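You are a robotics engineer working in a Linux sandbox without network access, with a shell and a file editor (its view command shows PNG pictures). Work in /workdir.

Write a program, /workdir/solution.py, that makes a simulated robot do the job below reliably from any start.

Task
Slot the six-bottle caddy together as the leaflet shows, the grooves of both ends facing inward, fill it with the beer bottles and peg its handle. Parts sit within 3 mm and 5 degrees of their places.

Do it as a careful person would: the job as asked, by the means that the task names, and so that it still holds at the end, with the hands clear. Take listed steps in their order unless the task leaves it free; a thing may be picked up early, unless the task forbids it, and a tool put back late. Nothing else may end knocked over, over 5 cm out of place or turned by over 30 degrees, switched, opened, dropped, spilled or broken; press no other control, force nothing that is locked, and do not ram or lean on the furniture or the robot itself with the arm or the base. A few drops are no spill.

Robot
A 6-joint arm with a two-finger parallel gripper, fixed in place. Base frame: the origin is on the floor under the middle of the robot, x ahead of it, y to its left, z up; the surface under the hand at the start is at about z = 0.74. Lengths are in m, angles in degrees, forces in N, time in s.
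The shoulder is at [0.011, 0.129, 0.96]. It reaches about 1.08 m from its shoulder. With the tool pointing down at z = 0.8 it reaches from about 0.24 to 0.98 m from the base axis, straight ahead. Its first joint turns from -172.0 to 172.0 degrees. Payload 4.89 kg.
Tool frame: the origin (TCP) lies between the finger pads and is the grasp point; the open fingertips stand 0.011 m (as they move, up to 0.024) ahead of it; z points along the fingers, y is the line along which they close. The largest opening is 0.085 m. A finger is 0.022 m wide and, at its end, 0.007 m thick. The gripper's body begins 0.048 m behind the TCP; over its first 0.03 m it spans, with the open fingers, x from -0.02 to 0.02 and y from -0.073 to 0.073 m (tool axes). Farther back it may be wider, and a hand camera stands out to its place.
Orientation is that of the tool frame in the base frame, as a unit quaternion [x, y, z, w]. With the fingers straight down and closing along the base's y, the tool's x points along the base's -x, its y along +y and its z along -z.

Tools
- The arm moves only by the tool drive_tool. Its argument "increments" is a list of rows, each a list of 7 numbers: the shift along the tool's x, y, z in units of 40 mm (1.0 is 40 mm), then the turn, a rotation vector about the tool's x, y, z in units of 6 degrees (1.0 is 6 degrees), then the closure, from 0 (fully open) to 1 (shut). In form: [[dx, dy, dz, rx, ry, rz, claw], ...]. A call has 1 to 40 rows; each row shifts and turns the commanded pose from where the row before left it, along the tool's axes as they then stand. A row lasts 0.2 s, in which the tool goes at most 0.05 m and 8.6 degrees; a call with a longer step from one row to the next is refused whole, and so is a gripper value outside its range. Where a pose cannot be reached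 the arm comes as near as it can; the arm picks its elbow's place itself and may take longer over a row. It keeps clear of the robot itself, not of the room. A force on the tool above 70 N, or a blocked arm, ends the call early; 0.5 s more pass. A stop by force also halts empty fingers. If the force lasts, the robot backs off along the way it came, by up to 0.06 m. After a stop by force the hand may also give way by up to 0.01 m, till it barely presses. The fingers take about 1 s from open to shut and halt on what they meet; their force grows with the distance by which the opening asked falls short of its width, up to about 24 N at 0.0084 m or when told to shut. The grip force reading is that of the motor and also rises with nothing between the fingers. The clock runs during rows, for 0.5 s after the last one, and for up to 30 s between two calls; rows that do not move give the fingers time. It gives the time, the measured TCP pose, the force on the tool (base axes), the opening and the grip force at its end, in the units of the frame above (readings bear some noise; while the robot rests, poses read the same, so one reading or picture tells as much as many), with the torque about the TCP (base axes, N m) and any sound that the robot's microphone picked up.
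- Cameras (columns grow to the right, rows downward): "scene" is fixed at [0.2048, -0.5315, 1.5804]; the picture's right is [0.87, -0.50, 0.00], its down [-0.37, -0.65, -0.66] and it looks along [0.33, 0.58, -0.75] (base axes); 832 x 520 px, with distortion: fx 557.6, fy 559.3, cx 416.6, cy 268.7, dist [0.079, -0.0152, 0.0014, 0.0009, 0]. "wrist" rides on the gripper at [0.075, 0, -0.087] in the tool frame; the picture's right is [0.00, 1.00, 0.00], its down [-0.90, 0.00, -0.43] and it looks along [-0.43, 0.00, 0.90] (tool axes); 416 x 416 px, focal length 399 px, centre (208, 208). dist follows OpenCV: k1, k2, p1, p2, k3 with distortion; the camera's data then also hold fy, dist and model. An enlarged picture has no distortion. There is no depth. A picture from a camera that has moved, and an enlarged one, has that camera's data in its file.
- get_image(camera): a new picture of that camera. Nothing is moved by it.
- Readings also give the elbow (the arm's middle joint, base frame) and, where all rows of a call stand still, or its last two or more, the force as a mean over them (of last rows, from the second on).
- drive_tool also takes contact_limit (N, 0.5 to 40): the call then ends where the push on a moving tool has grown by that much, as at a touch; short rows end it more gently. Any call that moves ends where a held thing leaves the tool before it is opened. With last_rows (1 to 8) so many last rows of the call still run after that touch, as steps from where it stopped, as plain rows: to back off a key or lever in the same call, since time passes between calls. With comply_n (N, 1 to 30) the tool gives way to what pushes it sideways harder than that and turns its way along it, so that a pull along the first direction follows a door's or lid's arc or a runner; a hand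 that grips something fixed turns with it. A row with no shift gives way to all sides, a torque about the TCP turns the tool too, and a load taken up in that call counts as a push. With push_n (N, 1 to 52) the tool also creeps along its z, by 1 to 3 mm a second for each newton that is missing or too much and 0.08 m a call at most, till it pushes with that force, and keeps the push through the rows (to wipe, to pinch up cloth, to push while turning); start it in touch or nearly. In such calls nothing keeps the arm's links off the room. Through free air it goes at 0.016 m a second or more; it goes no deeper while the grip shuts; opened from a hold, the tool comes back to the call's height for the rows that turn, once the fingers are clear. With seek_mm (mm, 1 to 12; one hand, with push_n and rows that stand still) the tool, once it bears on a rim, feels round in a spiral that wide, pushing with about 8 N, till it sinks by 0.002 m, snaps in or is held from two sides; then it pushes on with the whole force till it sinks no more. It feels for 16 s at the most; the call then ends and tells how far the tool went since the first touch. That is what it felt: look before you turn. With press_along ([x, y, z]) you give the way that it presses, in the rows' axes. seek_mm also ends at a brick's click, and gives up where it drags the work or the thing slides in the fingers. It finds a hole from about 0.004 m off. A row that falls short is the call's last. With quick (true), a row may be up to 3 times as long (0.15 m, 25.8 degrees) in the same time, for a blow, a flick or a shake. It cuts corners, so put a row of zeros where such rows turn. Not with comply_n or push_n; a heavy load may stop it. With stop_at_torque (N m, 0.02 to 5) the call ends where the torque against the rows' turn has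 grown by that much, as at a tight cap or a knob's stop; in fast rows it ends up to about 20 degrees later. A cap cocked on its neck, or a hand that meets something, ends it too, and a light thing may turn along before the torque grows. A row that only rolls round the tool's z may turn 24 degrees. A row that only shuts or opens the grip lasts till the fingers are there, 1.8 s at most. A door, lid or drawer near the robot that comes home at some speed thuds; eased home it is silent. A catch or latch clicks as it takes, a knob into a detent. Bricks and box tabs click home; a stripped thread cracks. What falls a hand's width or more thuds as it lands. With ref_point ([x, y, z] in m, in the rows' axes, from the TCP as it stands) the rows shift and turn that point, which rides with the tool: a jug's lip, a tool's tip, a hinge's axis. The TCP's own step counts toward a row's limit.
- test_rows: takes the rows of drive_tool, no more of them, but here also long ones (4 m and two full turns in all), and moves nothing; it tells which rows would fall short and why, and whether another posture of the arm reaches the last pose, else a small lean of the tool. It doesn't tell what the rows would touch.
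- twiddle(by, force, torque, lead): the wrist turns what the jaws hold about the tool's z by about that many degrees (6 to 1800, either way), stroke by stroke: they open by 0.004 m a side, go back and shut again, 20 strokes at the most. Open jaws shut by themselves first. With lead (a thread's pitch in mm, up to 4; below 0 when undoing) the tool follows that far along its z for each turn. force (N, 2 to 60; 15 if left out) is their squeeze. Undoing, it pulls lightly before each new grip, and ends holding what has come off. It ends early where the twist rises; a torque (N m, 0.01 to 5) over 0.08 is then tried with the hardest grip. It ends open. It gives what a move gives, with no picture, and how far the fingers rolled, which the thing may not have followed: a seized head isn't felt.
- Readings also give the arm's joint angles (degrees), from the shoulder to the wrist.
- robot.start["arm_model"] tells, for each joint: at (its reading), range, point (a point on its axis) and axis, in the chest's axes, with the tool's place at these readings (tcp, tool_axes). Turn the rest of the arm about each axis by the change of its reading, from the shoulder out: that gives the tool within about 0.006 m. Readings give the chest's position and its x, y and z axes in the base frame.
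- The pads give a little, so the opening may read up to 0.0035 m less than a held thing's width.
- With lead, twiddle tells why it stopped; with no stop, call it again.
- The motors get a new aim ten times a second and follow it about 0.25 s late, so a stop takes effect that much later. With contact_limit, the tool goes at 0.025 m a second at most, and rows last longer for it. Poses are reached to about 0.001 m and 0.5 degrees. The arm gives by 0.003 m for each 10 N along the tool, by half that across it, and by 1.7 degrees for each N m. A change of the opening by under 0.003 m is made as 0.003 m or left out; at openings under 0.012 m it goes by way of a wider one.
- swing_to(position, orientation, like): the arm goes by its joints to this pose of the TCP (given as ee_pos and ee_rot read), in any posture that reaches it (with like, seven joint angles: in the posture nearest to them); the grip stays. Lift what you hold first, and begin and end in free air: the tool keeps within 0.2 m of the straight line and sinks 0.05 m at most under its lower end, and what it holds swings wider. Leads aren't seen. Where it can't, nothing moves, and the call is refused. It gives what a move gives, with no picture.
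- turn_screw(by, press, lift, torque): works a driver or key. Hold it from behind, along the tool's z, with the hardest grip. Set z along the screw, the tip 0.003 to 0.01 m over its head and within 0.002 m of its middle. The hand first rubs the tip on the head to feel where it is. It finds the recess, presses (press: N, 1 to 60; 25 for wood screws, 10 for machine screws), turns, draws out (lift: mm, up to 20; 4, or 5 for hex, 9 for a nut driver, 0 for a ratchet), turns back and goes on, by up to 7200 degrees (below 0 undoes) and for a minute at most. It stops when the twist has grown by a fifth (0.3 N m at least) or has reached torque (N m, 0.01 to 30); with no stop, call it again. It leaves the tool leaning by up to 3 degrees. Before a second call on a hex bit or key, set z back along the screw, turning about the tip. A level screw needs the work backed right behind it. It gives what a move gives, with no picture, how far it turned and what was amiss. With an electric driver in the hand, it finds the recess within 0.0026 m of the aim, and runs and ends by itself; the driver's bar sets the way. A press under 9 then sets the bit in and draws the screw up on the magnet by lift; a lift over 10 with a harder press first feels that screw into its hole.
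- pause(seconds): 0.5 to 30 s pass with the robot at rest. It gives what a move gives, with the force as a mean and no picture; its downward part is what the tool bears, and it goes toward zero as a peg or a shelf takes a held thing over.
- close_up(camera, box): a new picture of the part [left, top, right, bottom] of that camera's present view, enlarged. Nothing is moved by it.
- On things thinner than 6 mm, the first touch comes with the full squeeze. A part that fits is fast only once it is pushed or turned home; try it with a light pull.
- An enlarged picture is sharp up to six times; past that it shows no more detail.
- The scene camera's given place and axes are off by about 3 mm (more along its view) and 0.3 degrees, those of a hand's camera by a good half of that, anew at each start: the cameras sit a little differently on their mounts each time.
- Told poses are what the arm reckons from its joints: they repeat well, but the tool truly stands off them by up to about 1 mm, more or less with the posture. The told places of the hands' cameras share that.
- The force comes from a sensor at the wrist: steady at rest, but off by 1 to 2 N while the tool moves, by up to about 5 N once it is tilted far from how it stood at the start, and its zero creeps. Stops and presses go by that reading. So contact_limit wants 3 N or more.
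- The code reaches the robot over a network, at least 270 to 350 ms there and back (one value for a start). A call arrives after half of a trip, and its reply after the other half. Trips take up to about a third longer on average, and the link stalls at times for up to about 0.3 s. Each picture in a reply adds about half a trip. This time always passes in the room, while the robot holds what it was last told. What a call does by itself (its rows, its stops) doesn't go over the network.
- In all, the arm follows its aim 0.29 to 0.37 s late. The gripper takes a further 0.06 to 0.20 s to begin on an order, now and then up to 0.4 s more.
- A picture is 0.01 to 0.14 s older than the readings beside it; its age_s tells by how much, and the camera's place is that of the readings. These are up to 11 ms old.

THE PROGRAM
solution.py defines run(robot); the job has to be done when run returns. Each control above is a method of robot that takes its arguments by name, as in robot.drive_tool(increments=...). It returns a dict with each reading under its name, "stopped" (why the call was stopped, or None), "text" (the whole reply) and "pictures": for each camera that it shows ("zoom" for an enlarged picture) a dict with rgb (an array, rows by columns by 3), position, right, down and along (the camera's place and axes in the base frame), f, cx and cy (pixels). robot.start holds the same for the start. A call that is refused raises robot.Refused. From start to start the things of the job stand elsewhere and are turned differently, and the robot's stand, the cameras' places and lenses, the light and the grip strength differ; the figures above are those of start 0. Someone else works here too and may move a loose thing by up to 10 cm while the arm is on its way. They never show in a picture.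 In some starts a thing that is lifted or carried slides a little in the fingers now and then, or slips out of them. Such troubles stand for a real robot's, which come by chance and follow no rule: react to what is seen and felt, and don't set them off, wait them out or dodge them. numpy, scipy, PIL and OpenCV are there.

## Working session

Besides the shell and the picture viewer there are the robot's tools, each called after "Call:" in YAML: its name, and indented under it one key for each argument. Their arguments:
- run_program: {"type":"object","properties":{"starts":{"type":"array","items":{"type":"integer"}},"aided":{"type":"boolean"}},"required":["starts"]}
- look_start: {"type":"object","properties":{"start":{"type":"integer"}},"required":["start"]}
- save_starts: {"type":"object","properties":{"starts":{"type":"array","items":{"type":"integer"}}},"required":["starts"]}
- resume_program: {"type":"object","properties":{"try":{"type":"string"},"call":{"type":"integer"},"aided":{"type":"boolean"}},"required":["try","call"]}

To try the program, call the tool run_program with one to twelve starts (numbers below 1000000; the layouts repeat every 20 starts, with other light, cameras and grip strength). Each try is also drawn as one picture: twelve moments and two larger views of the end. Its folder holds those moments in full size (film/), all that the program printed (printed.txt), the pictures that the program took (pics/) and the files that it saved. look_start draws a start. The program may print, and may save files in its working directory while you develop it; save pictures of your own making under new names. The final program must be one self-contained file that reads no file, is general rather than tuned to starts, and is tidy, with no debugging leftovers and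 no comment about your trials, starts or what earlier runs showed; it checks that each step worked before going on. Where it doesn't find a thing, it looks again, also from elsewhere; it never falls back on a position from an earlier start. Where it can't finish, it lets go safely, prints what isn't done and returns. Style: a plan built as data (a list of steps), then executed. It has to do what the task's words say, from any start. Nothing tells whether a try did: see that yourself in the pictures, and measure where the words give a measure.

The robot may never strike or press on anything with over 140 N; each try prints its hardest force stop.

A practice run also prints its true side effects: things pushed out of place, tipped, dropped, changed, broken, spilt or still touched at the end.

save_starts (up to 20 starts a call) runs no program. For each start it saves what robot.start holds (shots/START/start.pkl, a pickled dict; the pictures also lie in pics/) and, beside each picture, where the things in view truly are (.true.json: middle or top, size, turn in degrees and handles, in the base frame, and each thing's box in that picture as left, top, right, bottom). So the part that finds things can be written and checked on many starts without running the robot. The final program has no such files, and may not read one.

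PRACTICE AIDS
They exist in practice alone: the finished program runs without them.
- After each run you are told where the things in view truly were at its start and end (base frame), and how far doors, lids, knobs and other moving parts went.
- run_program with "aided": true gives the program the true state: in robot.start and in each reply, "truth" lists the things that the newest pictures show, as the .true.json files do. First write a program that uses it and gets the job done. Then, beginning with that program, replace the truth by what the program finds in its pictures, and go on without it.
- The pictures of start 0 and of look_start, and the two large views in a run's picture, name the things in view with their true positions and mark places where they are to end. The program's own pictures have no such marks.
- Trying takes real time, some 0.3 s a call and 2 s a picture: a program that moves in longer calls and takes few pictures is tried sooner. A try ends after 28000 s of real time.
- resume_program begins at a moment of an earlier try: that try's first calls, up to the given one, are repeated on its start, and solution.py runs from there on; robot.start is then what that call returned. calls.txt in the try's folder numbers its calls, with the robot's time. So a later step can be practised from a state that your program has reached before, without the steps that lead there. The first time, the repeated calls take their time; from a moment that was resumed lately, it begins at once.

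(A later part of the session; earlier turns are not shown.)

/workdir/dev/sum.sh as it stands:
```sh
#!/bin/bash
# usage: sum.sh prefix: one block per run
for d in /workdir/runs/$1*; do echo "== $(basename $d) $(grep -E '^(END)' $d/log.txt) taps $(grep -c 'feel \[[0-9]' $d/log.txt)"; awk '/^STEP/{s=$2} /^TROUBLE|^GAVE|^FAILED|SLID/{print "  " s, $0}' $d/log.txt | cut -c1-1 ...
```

Call:
run_program:
  starts: [60,61,62,63,64,65,66,67,71,73,42,44]
  aided: true

```text
start 60: the program ran to its end; ended at 2296 s after 1258 calls; force stops 0; side effects: none; picture: runs/031_start60/film.png
truly, at the start (base frame, m): caddy floor middle [0.628, 0.085, 0.749], turned -153.0 degrees; caddy end middle [0.632, 0.508, 0.854], turned -90.0 degrees; handle peg middle [0.591, -0.368, 0.762], turned 30.0 degrees; caddy end middle [0.632, -0.336, 0.854], turned 90.0 degrees; maple slat middle [0.614, 0.424, 0.765], turned 0.0 degrees; maple slat middle [0.614, 0.322, 0.765], turned 0.0 degrees; red slat middle [0.614, 0.458, 0.765], turned 0.0 degrees; red slat middle [0.614, 0.356, 0.765], turned 0.0 degrees; maple slat middle [0.614, 0.288, 0.765], turned 0.0 degrees; maple slat middle [0.614, 0.39, 0.765], turned 0.0 degrees; long divider middle [0.435, 0.39, 0.784], turned -90.0 degrees; short divider middle [0.479, 0.463, 0.781], turned -90.0 degrees; short divider middle [0.479, 0.317, 0.781], turned -90.0 degrees; small beer bottle middle [0.472, -0.192, 0.837], turned -150.0 degrees; small beer bottle middle [0.572, -0.192, 0.837], turned -125.0 degrees; small beer bottle middle [0.672, -0.192, 0.837], turned -100.0 degrees
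truly, at the end (base frame, m): caddy floor middle [0.631, 0.085, 0.749], turned -153.0 degrees; caddy end middle [0.722, 0.133, 0.852], turned -153.0 degrees; handle peg middle [0.528, 0.032, 0.952], turned 46.0 degrees; caddy end middle [0.54, 0.039, 0.852], turned 27.0 degrees; handle peg middle [0.735, 0.14, 0.952], turned 42.0 degrees; maple slat middle [0.662, 0.027, 0.772], turned 27.0 degrees; maple slat middle [0.662, 0.028, 0.828], turned 27.0 degrees; red slat middle [0.662, 0.028, 0.8], turned 27.0 degrees; red slat middle [0.602, 0.145, 0.8], turned 27.0 degrees; maple slat middle [0.602, 0.145, 0.828], turned 27.0 degrees; maple slat middle [0.601, 0.145, 0.772], turned 27.0 degrees; long divider middle [0.631, 0.086, 0.785], turned -153.0 degrees; short divider middle [0.601, 0.071, 0.788], turned 117.0 degrees; short divider middle [0.661, 0.101, 0.788], turned 117.0 degrees; small beer bottle middle [0.556, 0.084, 0.841], turned -92.0 degrees; small beer bottle middle [0.615, 0.116, 0.841], turned -98.0 degrees
9 370 the long divider does not go in
9 474 the long divider does not go in
9 561 the long divider does not go in
9 654 the long divider does not go in
19 1106 the handle does not go in
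21 1201 the peg is not where it was
done

start 61: the program ran to its end; ended at 1650 s after 867 calls; force stops 0; side effects: none; picture: runs/031_start61/film.png
truly, at the start (base frame, m): caddy floor middle [0.765, 0.198, 0.749], turned -171.0 degrees; caddy end middle [0.782, 0.608, 0.854], turned -90.0 degrees; handle peg middle [0.672, -0.032, 0.766], turned 90.0 degrees; caddy end middle [0.782, -0.236, 0.854], turned 90.0 degrees; handle peg middle [0.772, -0.032, 0.766], turned 90.0 degrees; maple slat middle [0.764, 0.524, 0.765], turned 0.0 degrees; maple slat middle [0.764, 0.422, 0.765], turned 0.0 degrees; red slat middle [0.764, 0.558, 0.765], turned 0.0 degrees; red slat middle [0.764, 0.456, 0.765], turned 0.0 degrees; maple slat middle [0.764, 0.388, 0.765], turned 0.0 degrees; maple slat middle [0.764, 0.49, 0.765], turned 0.0 degrees; long divider middle [0.585, 0.49, 0.784], turned -90.0 degrees; short divider middle [0.629, 0.563, 0.781], turned -90.0 degrees; short divider middle [0.629, 0.417, 0.781], turned -90.0 degrees; small beer bottle middle [0.622, -0.092, 0.837], turned -150.0 degrees; small beer bottle middle [0.722, -0.092, 0.837], turned -125.0 degrees
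truly, at the end (base frame, m): caddy floor middle [0.765, 0.197, 0.749], turned -171.0 degrees; caddy end middle [0.664, 0.182, 0.852], turned 9.0 degrees; handle peg middle [0.651, 0.18, 0.952], turned 130.0 degrees; caddy end middle [0.867, 0.213, 0.852], turned -171.0 degrees; handle peg middle [0.882, 0.216, 0.952], turned -6.0 degrees; maple slat middle [0.756, 0.263, 0.772], turned 9.0 degrees; maple slat middle [0.755, 0.263, 0.828], turned 9.0 degrees; red slat middle [0.775, 0.132, 0.772], turned 8.0 degrees; red slat middle [0.775, 0.133, 0.828], turned 9.0 degrees; maple slat middle [0.755, 0.263, 0.8], turned 9.0 degrees; maple slat middle [0.775, 0.132, 0.8], turned 9.0 degrees; long divider middle [0.766, 0.198, 0.785], turned -172.0 degrees; short divider middle [0.733, 0.193, 0.788], turned -82.0 degrees; short divider middle [0.799, 0.203, 0.788], turned 98.0 degrees; small beer bottle middle [0.694, 0.22, 0.841], turned -111.0 degrees; small beer bottle middle [0.76, 0.231, 0.841], turned -86.0 degrees
2 60 the end is not where it was
2 103 the end was not found again
20 790 the peg does not go in
done

start 62: the program ran to its end; ended at 1505 s after 800 calls; force stops 0; side effects: none; picture: runs/031_start62/film.png
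truly, at the start (base frame, m): caddy floor middle [0.706, 0.08, 0.749], turned -87.0 degrees; caddy end middle [0.688, 0.504, 0.854], turned -96.0 degrees; handle peg middle [0.551, -0.148, 0.766], turned 92.0 degrees; caddy end middle [0.668, -0.348, 0.854], turned 92.0 degrees; handle peg middle [0.65, -0.145, 0.766], turned 92.0 degrees; maple slat middle [0.661, 0.423, 0.765], turned -6.0 degrees; maple slat middle [0.65, 0.321, 0.765], turned -6.0 degrees; red slat middle [0.665, 0.456, 0.765], turned -6.0 degrees; red slat middle [0.653, 0.355, 0.765], turned -6.0 degrees; maple slat middle [0.646, 0.287, 0.765], turned -6.0 degrees; maple slat middle [0.657, 0.389, 0.765], turned -6.0 degrees; long divider middle [0.479, 0.409, 0.784], turned -96.0 degrees; short divider middle [0.531, 0.476, 0.781], turned -96.0 degrees; short divider middle [0.515, 0.331, 0.781], turned -96.0 degrees; small beer bottle middle [0.503, -0.21, 0.837], turned -148.0 degrees; small beer bottle middle [0.603, -0.207, 0.837], turned -123.0 degrees
truly, at the end (base frame, m): caddy floor middle [0.707, 0.075, 0.749], turned -88.0 degrees; caddy end middle [0.703, 0.177, 0.852], turned -88.0 degrees; handle peg middle [0.551, -0.148, 0.766], turned 92.0 degrees; caddy end middle [0.711, -0.029, 0.852], turned 92.0 degrees; handle peg middle [0.65, -0.145, 0.766], turned 92.0 degrees; maple slat middle [0.773, 0.076, 0.828], turned -88.0 degrees; red slat middle [0.772, 0.076, 0.8], turned -88.0 degrees; red slat middle [0.641, 0.07, 0.8], turned -87.0 degrees; maple slat middle [0.641, 0.07, 0.828], turned -88.0 degrees; maple slat middle [0.641, 0.071, 0.772], turned 92.0 degrees; long divider middle [0.707, 0.074, 0.785], turned 93.0 degrees; short divider middle [0.708, 0.041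, 0.788], turned -178.0 degrees; short divider middle [0.705, 0.108, 0.788], turned -178.0 degrees; small beer bottle middle [0.676, 0.006, 0.841], turned -173.0 degrees; small beer bottle middle [0.673, 0.073, 0.841], turned -93.0 degrees; small beer bottle middle [0.67, 0.139, 0.841], turned 0.0 degrees
13 429 the bottle slipped out of the fingers
17 579 the bottle slipped out of the fingers
18 709 the handle does not go in
20 779 no way to bring the peg to its place
20 782 no way to bring the peg to its place
20 785 no way to bring the peg to its place
20 788 no way to bring the peg to its place
20 791 no way to bring the peg to its place
20 794 no way to bring the peg to its place
gave up 20 no way to bring the peg to its place

start 63: the program ran to its end; ended at 1754 s after 991 calls; force stops 0; side effects: none; picture: runs/031_start63/film.png
truly, at the start (base frame, m): caddy floor middle [0.653, 0.07, 0.749], turned -164.0 degrees; caddy end middle [0.704, 0.507, 0.854], turned -94.0 degrees; handle peg middle [0.572, -0.14, 0.766], turned 92.0 degrees; caddy end middle [0.688, -0.34, 0.854], turned 92.0 degrees; handle peg middle [0.672, -0.137, 0.766], turned 92.0 degrees; maple slat middle [0.68, 0.425, 0.765], turned -4.0 degrees; maple slat middle [0.673, 0.323, 0.765], turned -4.0 degrees; red slat middle [0.683, 0.458, 0.765], turned -4.0 degrees; red slat middle [0.675, 0.357, 0.765], turned -4.0 degrees; maple slat middle [0.67, 0.289, 0.765], turned -4.0 degrees; maple slat middle [0.678, 0.391, 0.765], turned -4.0 degrees; long divider middle [0.499, 0.403, 0.784], turned -94.0 degrees; short divider middle [0.548, 0.473, 0.781], turned -94.0 degrees; short divider middle [0.538, 0.327, 0.781], turned -94.0 degrees; small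 beer bottle middle [0.524, -0.201, 0.837], turned -148.0 degrees; small beer bottle middle [0.624, -0.198, 0.837], turned -123.0 degrees
truly, at the end (base frame, m): caddy floor middle [0.654, 0.07, 0.749], turned -164.0 degrees; caddy end middle [0.755, 0.099, 0.852], turned -164.0 degrees; handle peg middle [0.572, -0.14, 0.766], turned 92.0 degrees; caddy end middle [0.556, 0.042, 0.852], turned 16.0 degrees; handle peg middle [0.672, -0.137, 0.766], turned 129.0 degrees; maple slat middle [0.673, 0.007, 0.772], turned 16.0 degrees; maple slat middle [0.675, 0.007, 0.828], turned 16.0 degrees; red slat middle [0.674, 0.007, 0.8], turned 16.0 degrees; red slat middle [0.638, 0.134, 0.8], turned 16.0 degrees; maple slat middle [0.638, 0.135, 0.828], turned 16.0 degrees; maple slat middle [0.637, 0.134, 0.772], turned 16.0 degrees; long divider middle [0.654, 0.07, 0.785], turned -164.0 degrees; short divider middle [0.622, 0.06, 0.788], turned 106.0 degrees; short divider middle [0.687, 0.079, 0.788], turned 106.0 degrees; small beer bottle middle [0.58, 0.083, 0.841], turned -103.0 degrees; small beer bottle middle [0.644, 0.103, 0.841], turned -109.0 degrees
9 348 the long divider does not go in
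9 429 the long divider does not go in
9 526 the long divider does not go in
20 955 no clear way for the hand
20 960 no clear way for the hand
20 965 no clear way for the hand
20 970 no clear way for the hand
20 975 no clear way for the hand
20 980 no clear way for the hand
gave up 20 no clear way for the hand

start 64: the program ran to its end; ended at 1464 s after 746 calls; force stops 0; side effects: none; picture: runs/031_start64/film.png
truly, at the start (base frame, m): caddy floor middle [0.748, 0.14, 0.749], turned -88.0 degrees; caddy end middle [0.773, 0.559, 0.854], turned -91.0 degrees; handle peg middle [0.61, -0.356, 0.746], turned 178.0 degrees; caddy end middle [0.776, -0.299, 0.854], turned 87.0 degrees; handle peg middle [0.776, -0.095, 0.766], turned 87.0 degrees; maple slat middle [0.754, 0.476, 0.765], turned -1.0 degrees; maple slat middle [0.752, 0.374, 0.765], turned -1.0 degrees; red slat middle [0.754, 0.51, 0.765], turned -1.0 degrees; red slat middle [0.753, 0.408, 0.765], turned -1.0 degrees; maple slat middle [0.752, 0.34, 0.765], turned -1.0 degrees; maple slat middle [0.753, 0.442, 0.765], turned -1.0 degrees; long divider middle [0.574, 0.444, 0.784], turned -91.0 degrees; short divider middle [0.619, 0.516, 0.781], turned -91.0 degrees; short divider middle [0.617, 0.37, 0.781], turned -91.0 degrees; small beer bottle middle [0.623, -0.147, 0.837], turned -153.0 degrees; small beer bottle middle [0.723, -0.152, 0.837], turned -128.0 degrees
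truly, at the end (base frame, m): caddy floor middle [0.749, 0.14, 0.749], turned -87.0 degrees; caddy end middle [0.754, 0.037, 0.852], turned 93.0 degrees; handle peg middle [0.755, 0.022, 0.952], turned 84.0 degrees; caddy end middle [0.744, 0.242, 0.852], turned -87.0 degrees; handle peg middle [0.745, 0.256, 0.952], turned 107.0 degrees; maple slat middle [0.815, 0.142, 0.828], turned -87.0 degrees; red slat middle [0.815, 0.142, 0.8], turned -87.0 degrees; red slat middle [0.683, 0.136, 0.8], turned -87.0 degrees; maple slat middle [0.683, 0.136, 0.828], turned -87.0 degrees; maple slat middle [0.683, 0.136, 0.772], turned -87.0 degrees; long divider middle [0.749, 0.14, 0.785], turned 93.0 degrees; short divider middle [0.75, 0.107, 0.788], turned -177.0 degrees; short divider middle [0.747, 0.174, 0.788], turned -177.0 degrees; small beer bottle middle [0.718, 0.072, 0.841], turned -177.0 degrees; small beer bottle middle [0.714, 0.139, 0.841], turned -92.0 degrees; small beer bottle middle [0.713, 0.205, 0.841], turned -7.0 degrees
21 675 the peg is not where it was
done

start 65: the program ran to its end; ended at 1337 s after 721 calls; force stops 0; side effects: none; picture: runs/031_start65/film.png
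truly, at the start (base frame, m): caddy floor middle [0.758, 0.101, 0.749], turned 2.0 degrees; caddy end middle [0.82, 0.502, 0.854], turned -95.0 degrees; handle peg middle [0.631, -0.149, 0.766], turned 96.0 degrees; caddy end middle [0.762, -0.34, 0.854], turned 96.0 degrees; handle peg middle [0.884, -0.269, 0.762], turned 107.0 degrees; maple slat middle [0.794, 0.42, 0.765], turned -5.0 degrees; maple slat middle [0.785, 0.319, 0.765], turned -5.0 degrees; red slat middle [0.797, 0.454, 0.765], turned -5.0 degrees; red slat middle [0.788, 0.353, 0.765], turned -5.0 degrees; maple slat middle [0.782, 0.285, 0.765], turned -5.0 degrees; maple slat middle [0.791, 0.386, 0.765], turned -5.0 degrees; long divider middle [0.613, 0.403, 0.784], turned -95.0 degrees; short divider middle [0.663, 0.472, 0.781], turned -95.0 degrees; short divider middle [0.65, 0.326, 0.781], turned -95.0 degrees; small beer bottle middle [0.588, -0.214, 0.837], turned -144.0 degrees; small beer bottle middle [0.687, -0.203, 0.837], turned -119.0 degrees
truly, at the end (base frame, m): caddy floor middle [0.759, 0.101, 0.749], turned 2.0 degrees; caddy end middle [0.656, 0.097, 0.852], turned 2.0 degrees; handle peg middle [0.642, 0.096, 0.952], turned 122.0 degrees; caddy end middle [0.861, 0.104, 0.852], turned -178.0 degrees; handle peg middle [0.875, 0.105, 0.952], turned 42.0 degrees; maple slat middle [0.762, 0.035, 0.772], turned 2.0 degrees; maple slat middle [0.762, 0.035, 0.828], turned 2.0 degrees; red slat middle [0.762, 0.035, 0.8], turned 2.0 degrees; red slat middle [0.758, 0.166, 0.8], turned 2.0 degrees; maple slat middle [0.758, 0.167, 0.828], turned 2.0 degrees; maple slat middle [0.757, 0.167, 0.772], turned 2.0 degrees; long divider middle [0.759, 0.101, 0.785], turned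 -178.0 degrees; short divider middle [0.725, 0.099, 0.788], turned 92.0 degrees; short divider middle [0.792, 0.102, 0.788], turned 92.0 degrees; small beer bottle middle [0.69, 0.13, 0.841], turned -118.0 degrees; small beer bottle middle [0.757, 0.134, 0.841], turned -93.0 degrees
20 647 the peg is not where it was
done

start 66: the program ran to its end; ended at 1306 s after 712 calls; force stops 0; side effects: none; picture: runs/031_start66/film.png
truly, at the start (base frame, m): caddy floor middle [0.612, 0.131, 0.749], turned -92.0 degrees; caddy end middle [0.661, 0.553, 0.854], turned -94.0 degrees; handle peg middle [0.522, -0.082, 0.766], turned 90.0 degrees; caddy end middle [0.632, -0.286, 0.854], turned 90.0 degrees; handle peg middle [0.474, -0.314, 0.762], turned -68.0 degrees; maple slat middle [0.638, 0.47, 0.765], turned -4.0 degrees; maple slat middle [0.631, 0.368, 0.765], turned -4.0 degrees; red slat middle [0.64, 0.504, 0.765], turned -4.0 degrees; red slat middle [0.633, 0.402, 0.765], turned -4.0 degrees; maple slat middle [0.629, 0.334, 0.765], turned -4.0 degrees; maple slat middle [0.635, 0.436, 0.765], turned -4.0 degrees; long divider middle [0.457, 0.447, 0.784], turned -94.0 degrees; short divider middle [0.505, 0.517, 0.781], turned -94.0 degrees; short divider middle [0.496, 0.371, 0.781], turned -94.0 degrees; small beer bottle middle [0.472, -0.142, 0.837], turned -150.0 degrees; small beer bottle middle [0.572, -0.142, 0.837], turned -125.0 degrees
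truly, at the end (base frame, m): caddy floor middle [0.606, 0.097, 0.749], turned -91.0 degrees; caddy end middle [0.607, 0.204, 0.852], turned -91.0 degrees; handle peg middle [0.523, -0.092, 0.766], turned 89.0 degrees; caddy end middle [0.604, -0.002, 0.852], turned 89.0 degrees; handle peg middle [0.471, -0.354, 0.747], turned -4.0 degrees; maple slat middle [0.672, 0.1, 0.828], turned 89.0 degrees; red slat middle [0.671, 0.098, 0.8], turned 89.0 degrees; red slat middle [0.54, 0.101, 0.8], turned 89.0 degrees; maple slat middle [0.54, 0.102, 0.828], turned 89.0 degrees; maple slat middle [0.54, 0.099, 0.772], turned 89.0 degrees; long divider middle [0.606, 0.098, 0.785], turned -91.0 degrees; short divider middle [0.605, 0.064, 0.788], turned 180.0 degrees; short divider middle [0.607, 0.131, 0.788], turned 179.0 degrees; small beer bottle middle [0.572, 0.031, 0.841], turned 179.0 degrees; small beer bottle middle [0.572, 0.098, 0.841], turned -96.0 degrees; small beer bottle middle [0.573, 0.165, 0.841], turned -11.0 degrees
19 689 the handle does not go in
19 694 the caddy is not where it was
19 696 no clear way for the hand
19 700 the caddy is not where it was
19 702 no clear way for the hand
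19 706 the caddy is not where it was
gave up 19 no clear way for the hand

start 67: the program ran to its end; ended at 1348 s after 700 calls; force stops 0; side effects: none; picture: runs/031_start67/film.png
truly, at the start (base frame, m): caddy floor middle [0.642, 0.181, 0.749], turned -99.0 degrees; caddy end middle [0.711, 0.601, 0.854], turned -95.0 degrees; handle peg middle [0.563, -0.045, 0.766], turned 90.0 degrees; caddy end middle [0.672, -0.249, 0.854], turned 90.0 degrees; handle peg middle [0.663, -0.045, 0.766], turned 90.0 degrees; maple slat middle [0.685, 0.519, 0.765], turned -5.0 degrees; maple slat middle [0.676, 0.418, 0.765], turned -5.0 degrees; red slat middle [0.688, 0.553, 0.765], turned -5.0 degrees; red slat middle [0.679, 0.451, 0.765], turned -5.0 degrees; maple slat middle [0.673, 0.384, 0.765], turned -5.0 degrees; maple slat middle [0.682, 0.485, 0.765], turned -5.0 degrees; long divider middle [0.504, 0.501, 0.784], turned -95.0 degrees; short divider middle [0.554, 0.57, 0.781], turned -95.0 degrees; short divider middle [0.541, 0.425, 0.781], turned -95.0 degrees; small beer bottle middle [0.513, -0.104, 0.837], turned -150.0 degrees; small beer bottle middle [0.613, -0.105, 0.837], turned -125.0 degrees
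truly, at the end (base frame, m): caddy floor middle [0.643, 0.181, 0.749], turned -99.0 degrees; caddy end middle [0.627, 0.08, 0.852], turned 81.0 degrees; handle peg middle [0.625, 0.066, 0.952], turned 127.0 degrees; caddy end middle [0.659, 0.283, 0.852], turned -99.0 degrees; handle peg middle [0.661, 0.296, 0.952], turned 97.0 degrees; maple slat middle [0.708, 0.172, 0.828], turned 81.0 degrees; red slat middle [0.578, 0.192, 0.8], turned 81.0 degrees; maple slat middle [0.578, 0.192, 0.828], turned 81.0 degrees; maple slat middle [0.578, 0.192, 0.772], turned 81.0 degrees; short divider middle [0.638, 0.148, 0.788], turned 171.0 degrees; short divider middle [0.649, 0.214, 0.788], turned 171.0 degrees; small beer bottle middle [0.6, 0.12, 0.841], turned 171.0 degrees; small beer bottle middle [0.61, 0.185, 0.841], turned -104.0 degrees; small beer bottle middle [0.62, 0.252, 0.841], turned -19.0 degrees; small beer bottle middle [0.665, 0.11, 0.841], turned 6.0 degrees; small beer bottle middle [0.676, 0.175, 0.841], turned -28.0 degrees
done

start 71: the program ran to its end; ended at 1883 s after 1002 calls; force stops 0; side effects: none; picture: runs/031_start71/film.png
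truly, at the start (base frame, m): caddy floor middle [0.76, 0.034, 0.749], turned -95.0 degrees; caddy end middle [0.782, 0.458, 0.854], turned -90.0 degrees; handle peg middle [0.793, -0.413, 0.762], turned -49.0 degrees; caddy end middle [0.782, -0.386, 0.854], turned 90.0 degrees; handle peg middle [0.596, -0.447, 0.746], turned 8.0 degrees; maple slat middle [0.764, 0.374, 0.765], turned 0.0 degrees; maple slat middle [0.764, 0.272, 0.765], turned 0.0 degrees; red slat middle [0.764, 0.408, 0.765], turned 0.0 degrees; red slat middle [0.764, 0.306, 0.765], turned 0.0 degrees; maple slat middle [0.764, 0.238, 0.765], turned 0.0 degrees; maple slat middle [0.764, 0.34, 0.765], turned 0.0 degrees; long divider middle [0.585, 0.34, 0.784], turned -90.0 degrees; short divider middle [0.629, 0.413, 0.781], turned -90.0 degrees; short divider middle [0.629, 0.267, 0.781], turned -90.0 degrees; small beer bottle middle [0.622, -0.242, 0.837], turned -150.0 degrees; small beer bottle middle [0.722, -0.242, 0.837], turned -125.0 degrees
truly, at the end (base frame, m): caddy floor middle [0.759, 0.033, 0.749], turned -96.0 degrees; caddy end middle [0.769, 0.135, 0.852], turned -96.0 degrees; handle peg middle [0.77, 0.15, 0.952], turned -31.0 degrees; caddy end middle [0.749, -0.069, 0.852], turned 84.0 degrees; handle peg middle [0.749, -0.083, 0.952], turned 81.0 degrees; maple slat middle [0.824, 0.027, 0.828], turned -95.0 degrees; red slat middle [0.694, 0.04, 0.8], turned -96.0 degrees; maple slat middle [0.694, 0.04, 0.828], turned -96.0 degrees; maple slat middle [0.694, 0.039, 0.772], turned -96.0 degrees; small beer bottle middle [0.719, -0.031, 0.841], turned 174.0 degrees; small beer bottle middle [0.726, 0.035, 0.841], turned -103.0 degrees; small beer bottle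 middle [0.732, 0.102, 0.841], turned -16.0 degrees; small beer bottle middle [0.787, -0.038, 0.841], turned 10.0 degrees; small beer bottle middle [0.792, 0.029, 0.841], turned -25.0 degrees; small beer bottle middle [0.798, 0.096, 0.841], turned 92.0 degrees; oak handle bar middle [0.759, 0.033, 0.936], turned 85.0 degrees
8 274 the maple slat slipped out of the fingers
15 635 the bottle does not sit in its place
20 836 the peg is not where it was
20 884 the peg slipped out of the fingers
21 932 the peg is not where it was
done

start 73: the program ran to its end; ended at 1601 s after 887 calls; force stops 0; side effects: none; picture: runs/031_start73/film.png
truly, at the start (base frame, m): caddy floor middle [0.591, 0.142, 0.749], turned -4.0 degrees; caddy end middle [0.657, 0.549, 0.854], turned -100.0 degrees; handle peg middle [0.37, -0.1, 0.746], turned -97.0 degrees; caddy end middle [0.632, -0.286, 0.854], turned 90.0 degrees; handle peg middle [0.622, -0.082, 0.766], turned 90.0 degrees; maple slat middle [0.625, 0.469, 0.765], turned -10.0 degrees; maple slat middle [0.608, 0.369, 0.765], turned -10.0 degrees; red slat middle [0.631, 0.503, 0.765], turned -10.0 degrees; red slat middle [0.614, 0.402, 0.765], turned -10.0 degrees; maple slat middle [0.602, 0.335, 0.765], turned -10.0 degrees; maple slat middle [0.619, 0.436, 0.765], turned -10.0 degrees; long divider middle [0.443, 0.466, 0.784], turned -100.0 degrees; short divider middle [0.499, 0.53, 0.781], turned -100.0 degrees; short divider middle [0.474, 0.386, 0.781], turned -100.0 degrees; small beer bottle middle [0.472, -0.142, 0.837], turned -150.0 degrees; small beer bottle middle [0.572, -0.142, 0.837], turned -125.0 degrees
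truly, at the end (base frame, m): caddy floor middle [0.592, 0.142, 0.749], turned -4.0 degrees; caddy end middle [0.694, 0.135, 0.852], turned 176.0 degrees; handle peg middle [0.477, 0.151, 0.952], turned 5.0 degrees; caddy end middle [0.49, 0.151, 0.852], turned -4.0 degrees; handle peg middle [0.709, 0.134, 0.952], turned -139.0 degrees; red slat middle [0.598, 0.208, 0.8], turned -5.0 degrees; maple slat middle [0.598, 0.209, 0.828], turned -4.0 degrees; maple slat middle [0.598, 0.208, 0.772], turned -4.0 degrees; long divider middle [0.592, 0.143, 0.785], turned 176.0 degrees; short divider middle [0.558, 0.145, 0.788], turned -95.0 degrees; short divider middle [0.625, 0.14, 0.788], turned 86.0 degrees; small beer bottle middle [0.527, 0.18, 0.841], turned -125.0 degrees; small beer bottle middle [0.593, 0.177, 0.841], turned -100.0 degrees; small beer bottle middle [0.66, 0.171, 0.841], turned -75.0 degrees; small beer bottle middle [0.522, 0.116, 0.841], turned -49.0 degrees; small beer bottle middle [0.588, 0.109, 0.841], turned -25.0 degrees
9 378 the long divider does not go in
19 741 the handle caught on its way
21 822 the peg is not where it was
21 840 no way to bring the peg to its place
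done

start 42: the program ran to its end; ended at 1373 s after 716 calls; force stops 0; side effects: none; picture: runs/031_start42/film.png
truly, at the start (base frame, m): caddy floor middle [0.706, 0.08, 0.749], turned -87.0 degrees; caddy end middle [0.688, 0.504, 0.854], turned -96.0 degrees; handle peg middle [0.551, -0.148, 0.766], turned 92.0 degrees; caddy end middle [0.668, -0.348, 0.854], turned 92.0 degrees; handle peg middle [0.651, -0.145, 0.766], turned 92.0 degrees; maple slat middle [0.661, 0.423, 0.765], turned -6.0 degrees; maple slat middle [0.65, 0.322, 0.765], turned -6.0 degrees; red slat middle [0.665, 0.457, 0.765], turned -6.0 degrees; red slat middle [0.653, 0.355, 0.765], turned -6.0 degrees; maple slat middle [0.646, 0.288, 0.765], turned -6.0 degrees; maple slat middle [0.657, 0.389, 0.765], turned -6.0 degrees; long divider middle [0.479, 0.409, 0.784], turned -96.0 degrees; short divider middle [0.531, 0.477, 0.781], turned -96.0 degrees; short divider middle [0.515, 0.332, 0.781], turned -96.0 degrees; small beer bottle middle [0.503, -0.21, 0.837], turned -148.0 degrees; small beer bottle middle [0.603, -0.206, 0.837], turned -123.0 degrees
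truly, at the end (base frame, m): caddy floor middle [0.706, 0.08, 0.749], turned -87.0 degrees; caddy end middle [0.701, 0.183, 0.852], turned -87.0 degrees; handle peg middle [0.712, -0.036, 0.952], turned 140.0 degrees; caddy end middle [0.711, -0.022, 0.852], turned 93.0 degrees; handle peg middle [0.7, 0.197, 0.952], turned 108.0 degrees; maple slat middle [0.772, 0.084, 0.828], turned -87.0 degrees; red slat middle [0.64, 0.078, 0.8], turned -88.0 degrees; maple slat middle [0.641, 0.078, 0.828], turned -87.0 degrees; maple slat middle [0.64, 0.078, 0.772], turned -87.0 degrees; long divider middle [0.706, 0.081, 0.785], turned 93.0 degrees; short divider middle [0.707, 0.047, 0.788], turned -177.0 degrees; short divider middle [0.704, 0.114, 0.788], turned -177.0 degrees; small beer bottle middle [0.675, 0.012, 0.841], turned -178.0 degrees; small beer bottle middle [0.673, 0.079, 0.841], turned -95.0 degrees; small beer bottle middle [0.67, 0.146, 0.841], turned -7.0 degrees; small beer bottle middle [0.743, 0.015, 0.841], turned 48.0 degrees
12 401 the bottle caught on its way
done

start 44: the program ran to its end; ended at 2298 s after 965 calls; force stops 0; side effects: none; picture: runs/031_start44/film.png
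truly, at the start (base frame, m): caddy floor middle [0.748, 0.14, 0.749], turned -88.0 degrees; caddy end middle [0.773, 0.559, 0.854], turned -91.0 degrees; handle peg middle [0.61, -0.356, 0.746], turned 178.0 degrees; caddy end middle [0.776, -0.299, 0.854], turned 87.0 degrees; handle peg middle [0.776, -0.095, 0.766], turned 87.0 degrees; maple slat middle [0.754, 0.476, 0.765], turned -1.0 degrees; maple slat middle [0.752, 0.374, 0.765], turned -1.0 degrees; red slat middle [0.754, 0.51, 0.765], turned -1.0 degrees; red slat middle [0.753, 0.408, 0.765], turned -1.0 degrees; maple slat middle [0.752, 0.34, 0.765], turned -1.0 degrees; maple slat middle [0.753, 0.442, 0.765], turned -1.0 degrees; long divider middle [0.574, 0.444, 0.784], turned -91.0 degrees; short divider middle [0.619, 0.516, 0.781], turned -91.0 degrees; short divider middle [0.617, 0.37, 0.781], turned -91.0 degrees; small beer bottle middle [0.623, -0.147, 0.837], turned -153.0 degrees; small beer bottle middle [0.723, -0.152, 0.837], turned -128.0 degrees
truly, at the end (base frame, m): caddy floor middle [0.748, 0.14, 0.749], turned -87.0 degrees; caddy end middle [0.753, 0.037, 0.852], turned 93.0 degrees; handle peg middle [0.726, -0.059, 0.767], turned 66.0 degrees; caddy end middle [0.744, 0.242, 0.852], turned -87.0 degrees; handle peg middle [0.744, 0.256, 0.952], turned 108.0 degrees; maple slat middle [0.815, 0.141, 0.828], turned -87.0 degrees; red slat middle [0.683, 0.136, 0.8], turned -88.0 degrees; maple slat middle [0.683, 0.135, 0.828], turned -87.0 degrees; maple slat middle [0.683, 0.137, 0.772], turned -88.0 degrees; long divider middle [0.749, 0.14, 0.785], turned 93.0 degrees; short divider middle [0.75, 0.106, 0.788], turned -178.0 degrees; short divider middle [0.747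, 0.173, 0.788], turned -177.0 degrees; small beer bottle middle [0.718, 0.071, 0.841], turned -178.0 degrees; small beer bottle middle [0.715, 0.138, 0.841], turned -92.0 degrees; small beer bottle middle [0.711, 0.205, 0.841], turned -7.0 degrees; small beer bottle middle [0.785, 0.075, 0.841], turned 18.0 degrees
21 639 the peg is not where it was
21 673 the peg slipped out of the fingers
21 764 the peg was not found again
21 769 the peg is not where it was
21 862 the peg was not found again
21 867 the peg is not where it was
gave up 21 the peg was not found again
```

```bash
cd /workdir; rm -rf runs/030_start4[1356789] runs/030_start57; bash dev/sum.sh 031 14 | cut -c1-100 | grep -v -E "no way to bring|no clear way"; sed -n 1,22p runs/031_start61/log.txt | cut -c1-200 | grep -v "^   d"
```

```text
== 031_start42 END call 713 real 1282 cpu 100 taps 3
  4   SLID 117 show [-2.22  2.52  5.7 ]
  7   SLID 202  [-0.16 -0.1   2.62]
  12 TROUBLE 401 Trouble('the bottle caught on its way')
  12   SLID 407 show [-0.41  8.3  -0.41]
  15   SLID 505 show [-1.36  4.52  0.25]
  18   SLID 604 show [0.75 4.07 3.33]
== 031_start44 END call 962 real 1788 cpu 145 taps 0
  2   SLID 68 show [-0.69  3.2   2.94]
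  3   SLID 94 show [-1.12  2.03  3.19]
  9   SLID 259  [ 0.11  5.13 -3.69]
  11   SLID 328 show [4.77 8.18 0.4 ]
  14   SLID 425 show [-1.31  2.14  0.36]
  18   SLID 557  [1.61 2.79 2.23]
  21 TROUBLE 639 Missing('the peg is not where it was')
  21 TROUBLE 673 Missing('the peg slipped out of the fingers')
  21 TROUBLE 764 Trouble('the peg was not found again')
  21 TROUBLE 769 Missing('the peg is not where it was')
  21 TROUBLE 862 Trouble('the peg was not found again')
  21 TROUBLE 867 Missing('the peg is not where it was')
  21 GAVE UP Trouble('the peg was not found again')
== 031_start60 END call 1255 real 2290 cpu 164 taps 57
  3   SLID 103  [ 0.49 -3.5  -0.78]
  9 TROUBLE 370 Trouble('the long divider does not go in')
  9 TROUBLE 474 Trouble('the long divider does not go in')
  9 TROUBLE 561 Trouble('the long divider does not go in')
  9 TROUBLE 654 Trouble('the long divider does not go in')
  19 TROUBLE 1106 Trouble('the handle does not go in')
  21 TROUBLE 1201 Missing('the peg is not where it was')
== 031_start61 END call 864 real 1581 cpu 173 taps 16
  2 TROUBLE 60 Missing('the end is not where it was')
  2 TROUBLE 103 Trouble('the end was not found again')
  20 TROUBLE 790 Trouble('the peg does not go in')
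== 031_start62 END call 797 real 1512 cpu 118 taps 16
  3   SLID 124  [-2.29  0.01 -3.71]
  6   SLID 208 show [-0.62  0.97  2.04]
  8   SLID 258 show [-0.86  0.75  2.71]
  10   SLID 337 show [-4.15  4.47 -3.71]
  13 TROUBLE 429 Missing('the bottle slipped out of the fingers')
  17 TROUBLE 579 Missing('the bottle slipped out of the fingers')
  18   SLID 647  [-1.33 -0.27 -1.65]
  18 TROUBLE 709 Trouble('the handle does not go in')
  18   SLID 714 show [0.68 0.41 0.83]
== 031_start63 END call 985 real 1713 cpu 145 taps 34
  9 TROUBLE 348 Trouble('the long divider does not go in')
  9 TROUBLE 429 Trouble('the long divider does not go in')
  9 TROUBLE 526 Trouble('the long divider does not go in')
== 031_start64 END call 743 real 1349 cpu 105 taps 2
  21 TROUBLE 675 Missing('the peg is not where it was')
== 031_start65 END call 718 real 1289 cpu 104 taps 5
  2   SLID 67 show [-1.88  5.89  1.29]
  4   SLID 122 show [-1.37  3.28  3.89]
  11   SLID 348 show [ 1.67  6.5  -4.47]
  20 TROUBLE 647 Missing('the peg is not where it was')
== 031_start66 END call 708 real 1292 cpu 95 taps 12
  19 TROUBLE 689 Trouble('the handle does not go in')
  19 TROUBLE 694 Missing('the caddy is not where it was')
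  19 TROUBLE 700 Missing('the caddy is not where it was')
  19 TROUBLE 706 Missing('the caddy is not where it was')
== 031_start67 END call 697 real 1296 cpu 109 taps 4
  9   SLID 265 show [-1.08  1.64  0.64]
  9   SLID 275  [ 1.49 -1.53  0.94]
  20   SLID 655 show [-1.8   2.43  2.93]
== 031_start71 END call 998 real 1736 cpu 148 taps 14
  2   SLID 62 show [ 1.64  3.36 -0.45]
  5   SLID 189  [-0.05 -0.24 -3.15]
  6   SLID 216 show [-0.34  8.01  0.06]
  8 TROUBLE 274 Missing('the maple slat slipped out of the fingers')
  10   SLID 445 show [ 0.21  1.43 -2.16]
  15 TROUBLE 635 Trouble('the bottle does not sit in its place')
  17   SLID 719  [ 4.77  1.97 -1.98]
  20 TROUBLE 836 Missing('the peg is not where it was')
  20 TROUBLE 884 Missing('the peg slipped out of the fingers')
  21 TROUBLE 932 Missing('the peg is not where it was')
== 031_start73 END call 884 real 1543 cpu 118 taps 15
  4   SLID 133 show [-2.94  0.4  -0.07]
  9 TROUBLE 378 Trouble('the long divider does not go in')
  19 TROUBLE 741 Trouble('the handle caught on its way')
  21 TROUBLE 822 Missing('the peg is not where it was')
STEP 0 find the parts call 0 real 0 cpu 0
  fit [2, 4, 6] [-0.19 -0.53  0.13  0.    0.    0.4 ] sup [0.69 0.63 0.  ] [ 82 188   0] 0.0s
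  fit [2, 4, 6] [-0.35 -2.09  0.06  0.    0.   -0.14] sup [0.56 0.34 0.  ] [479  56   0] 0.1s
  fit [2, 4, 6] [-1.94 -0.49 -0.14  0.    0.   -0.6 ] sup [0.   0.7  0.56] [  0 205 159] 0.1s
  fit [8, 10, 12, 14, 16, 18, 20] [-0.13 -0.62  0.41  0.01  0.01  0.11] [-1.22  0.72  4.49 -0.04 -0.04 -0.09] sup [0.9  0.96 0.99 0.99 0.99 0.99 0.99] [408 452 325 377 344 422 418] 0.5s
  fit [23] [ 0.55  4.23  3.71 -0.02 -0.   -0.  ] sup [0.98] [776] 0.4s
  fit [2, 4, 6] [ 0.63 -0.18  0.12  0.    0.    0.03] sup [0.59 0.3  0.  ] [437  62   0] 0.3s
  fit [2, 4, 6] [1.41 0.35 0.17 0.   0.   0.15] sup [0.   0.64 0.61] [  0 208 166] 0.4s
STEP 1 end call 23 real 58 cpu 10
  choose [ 782.68 -236.56  760.71] grip [0] roll 151
```

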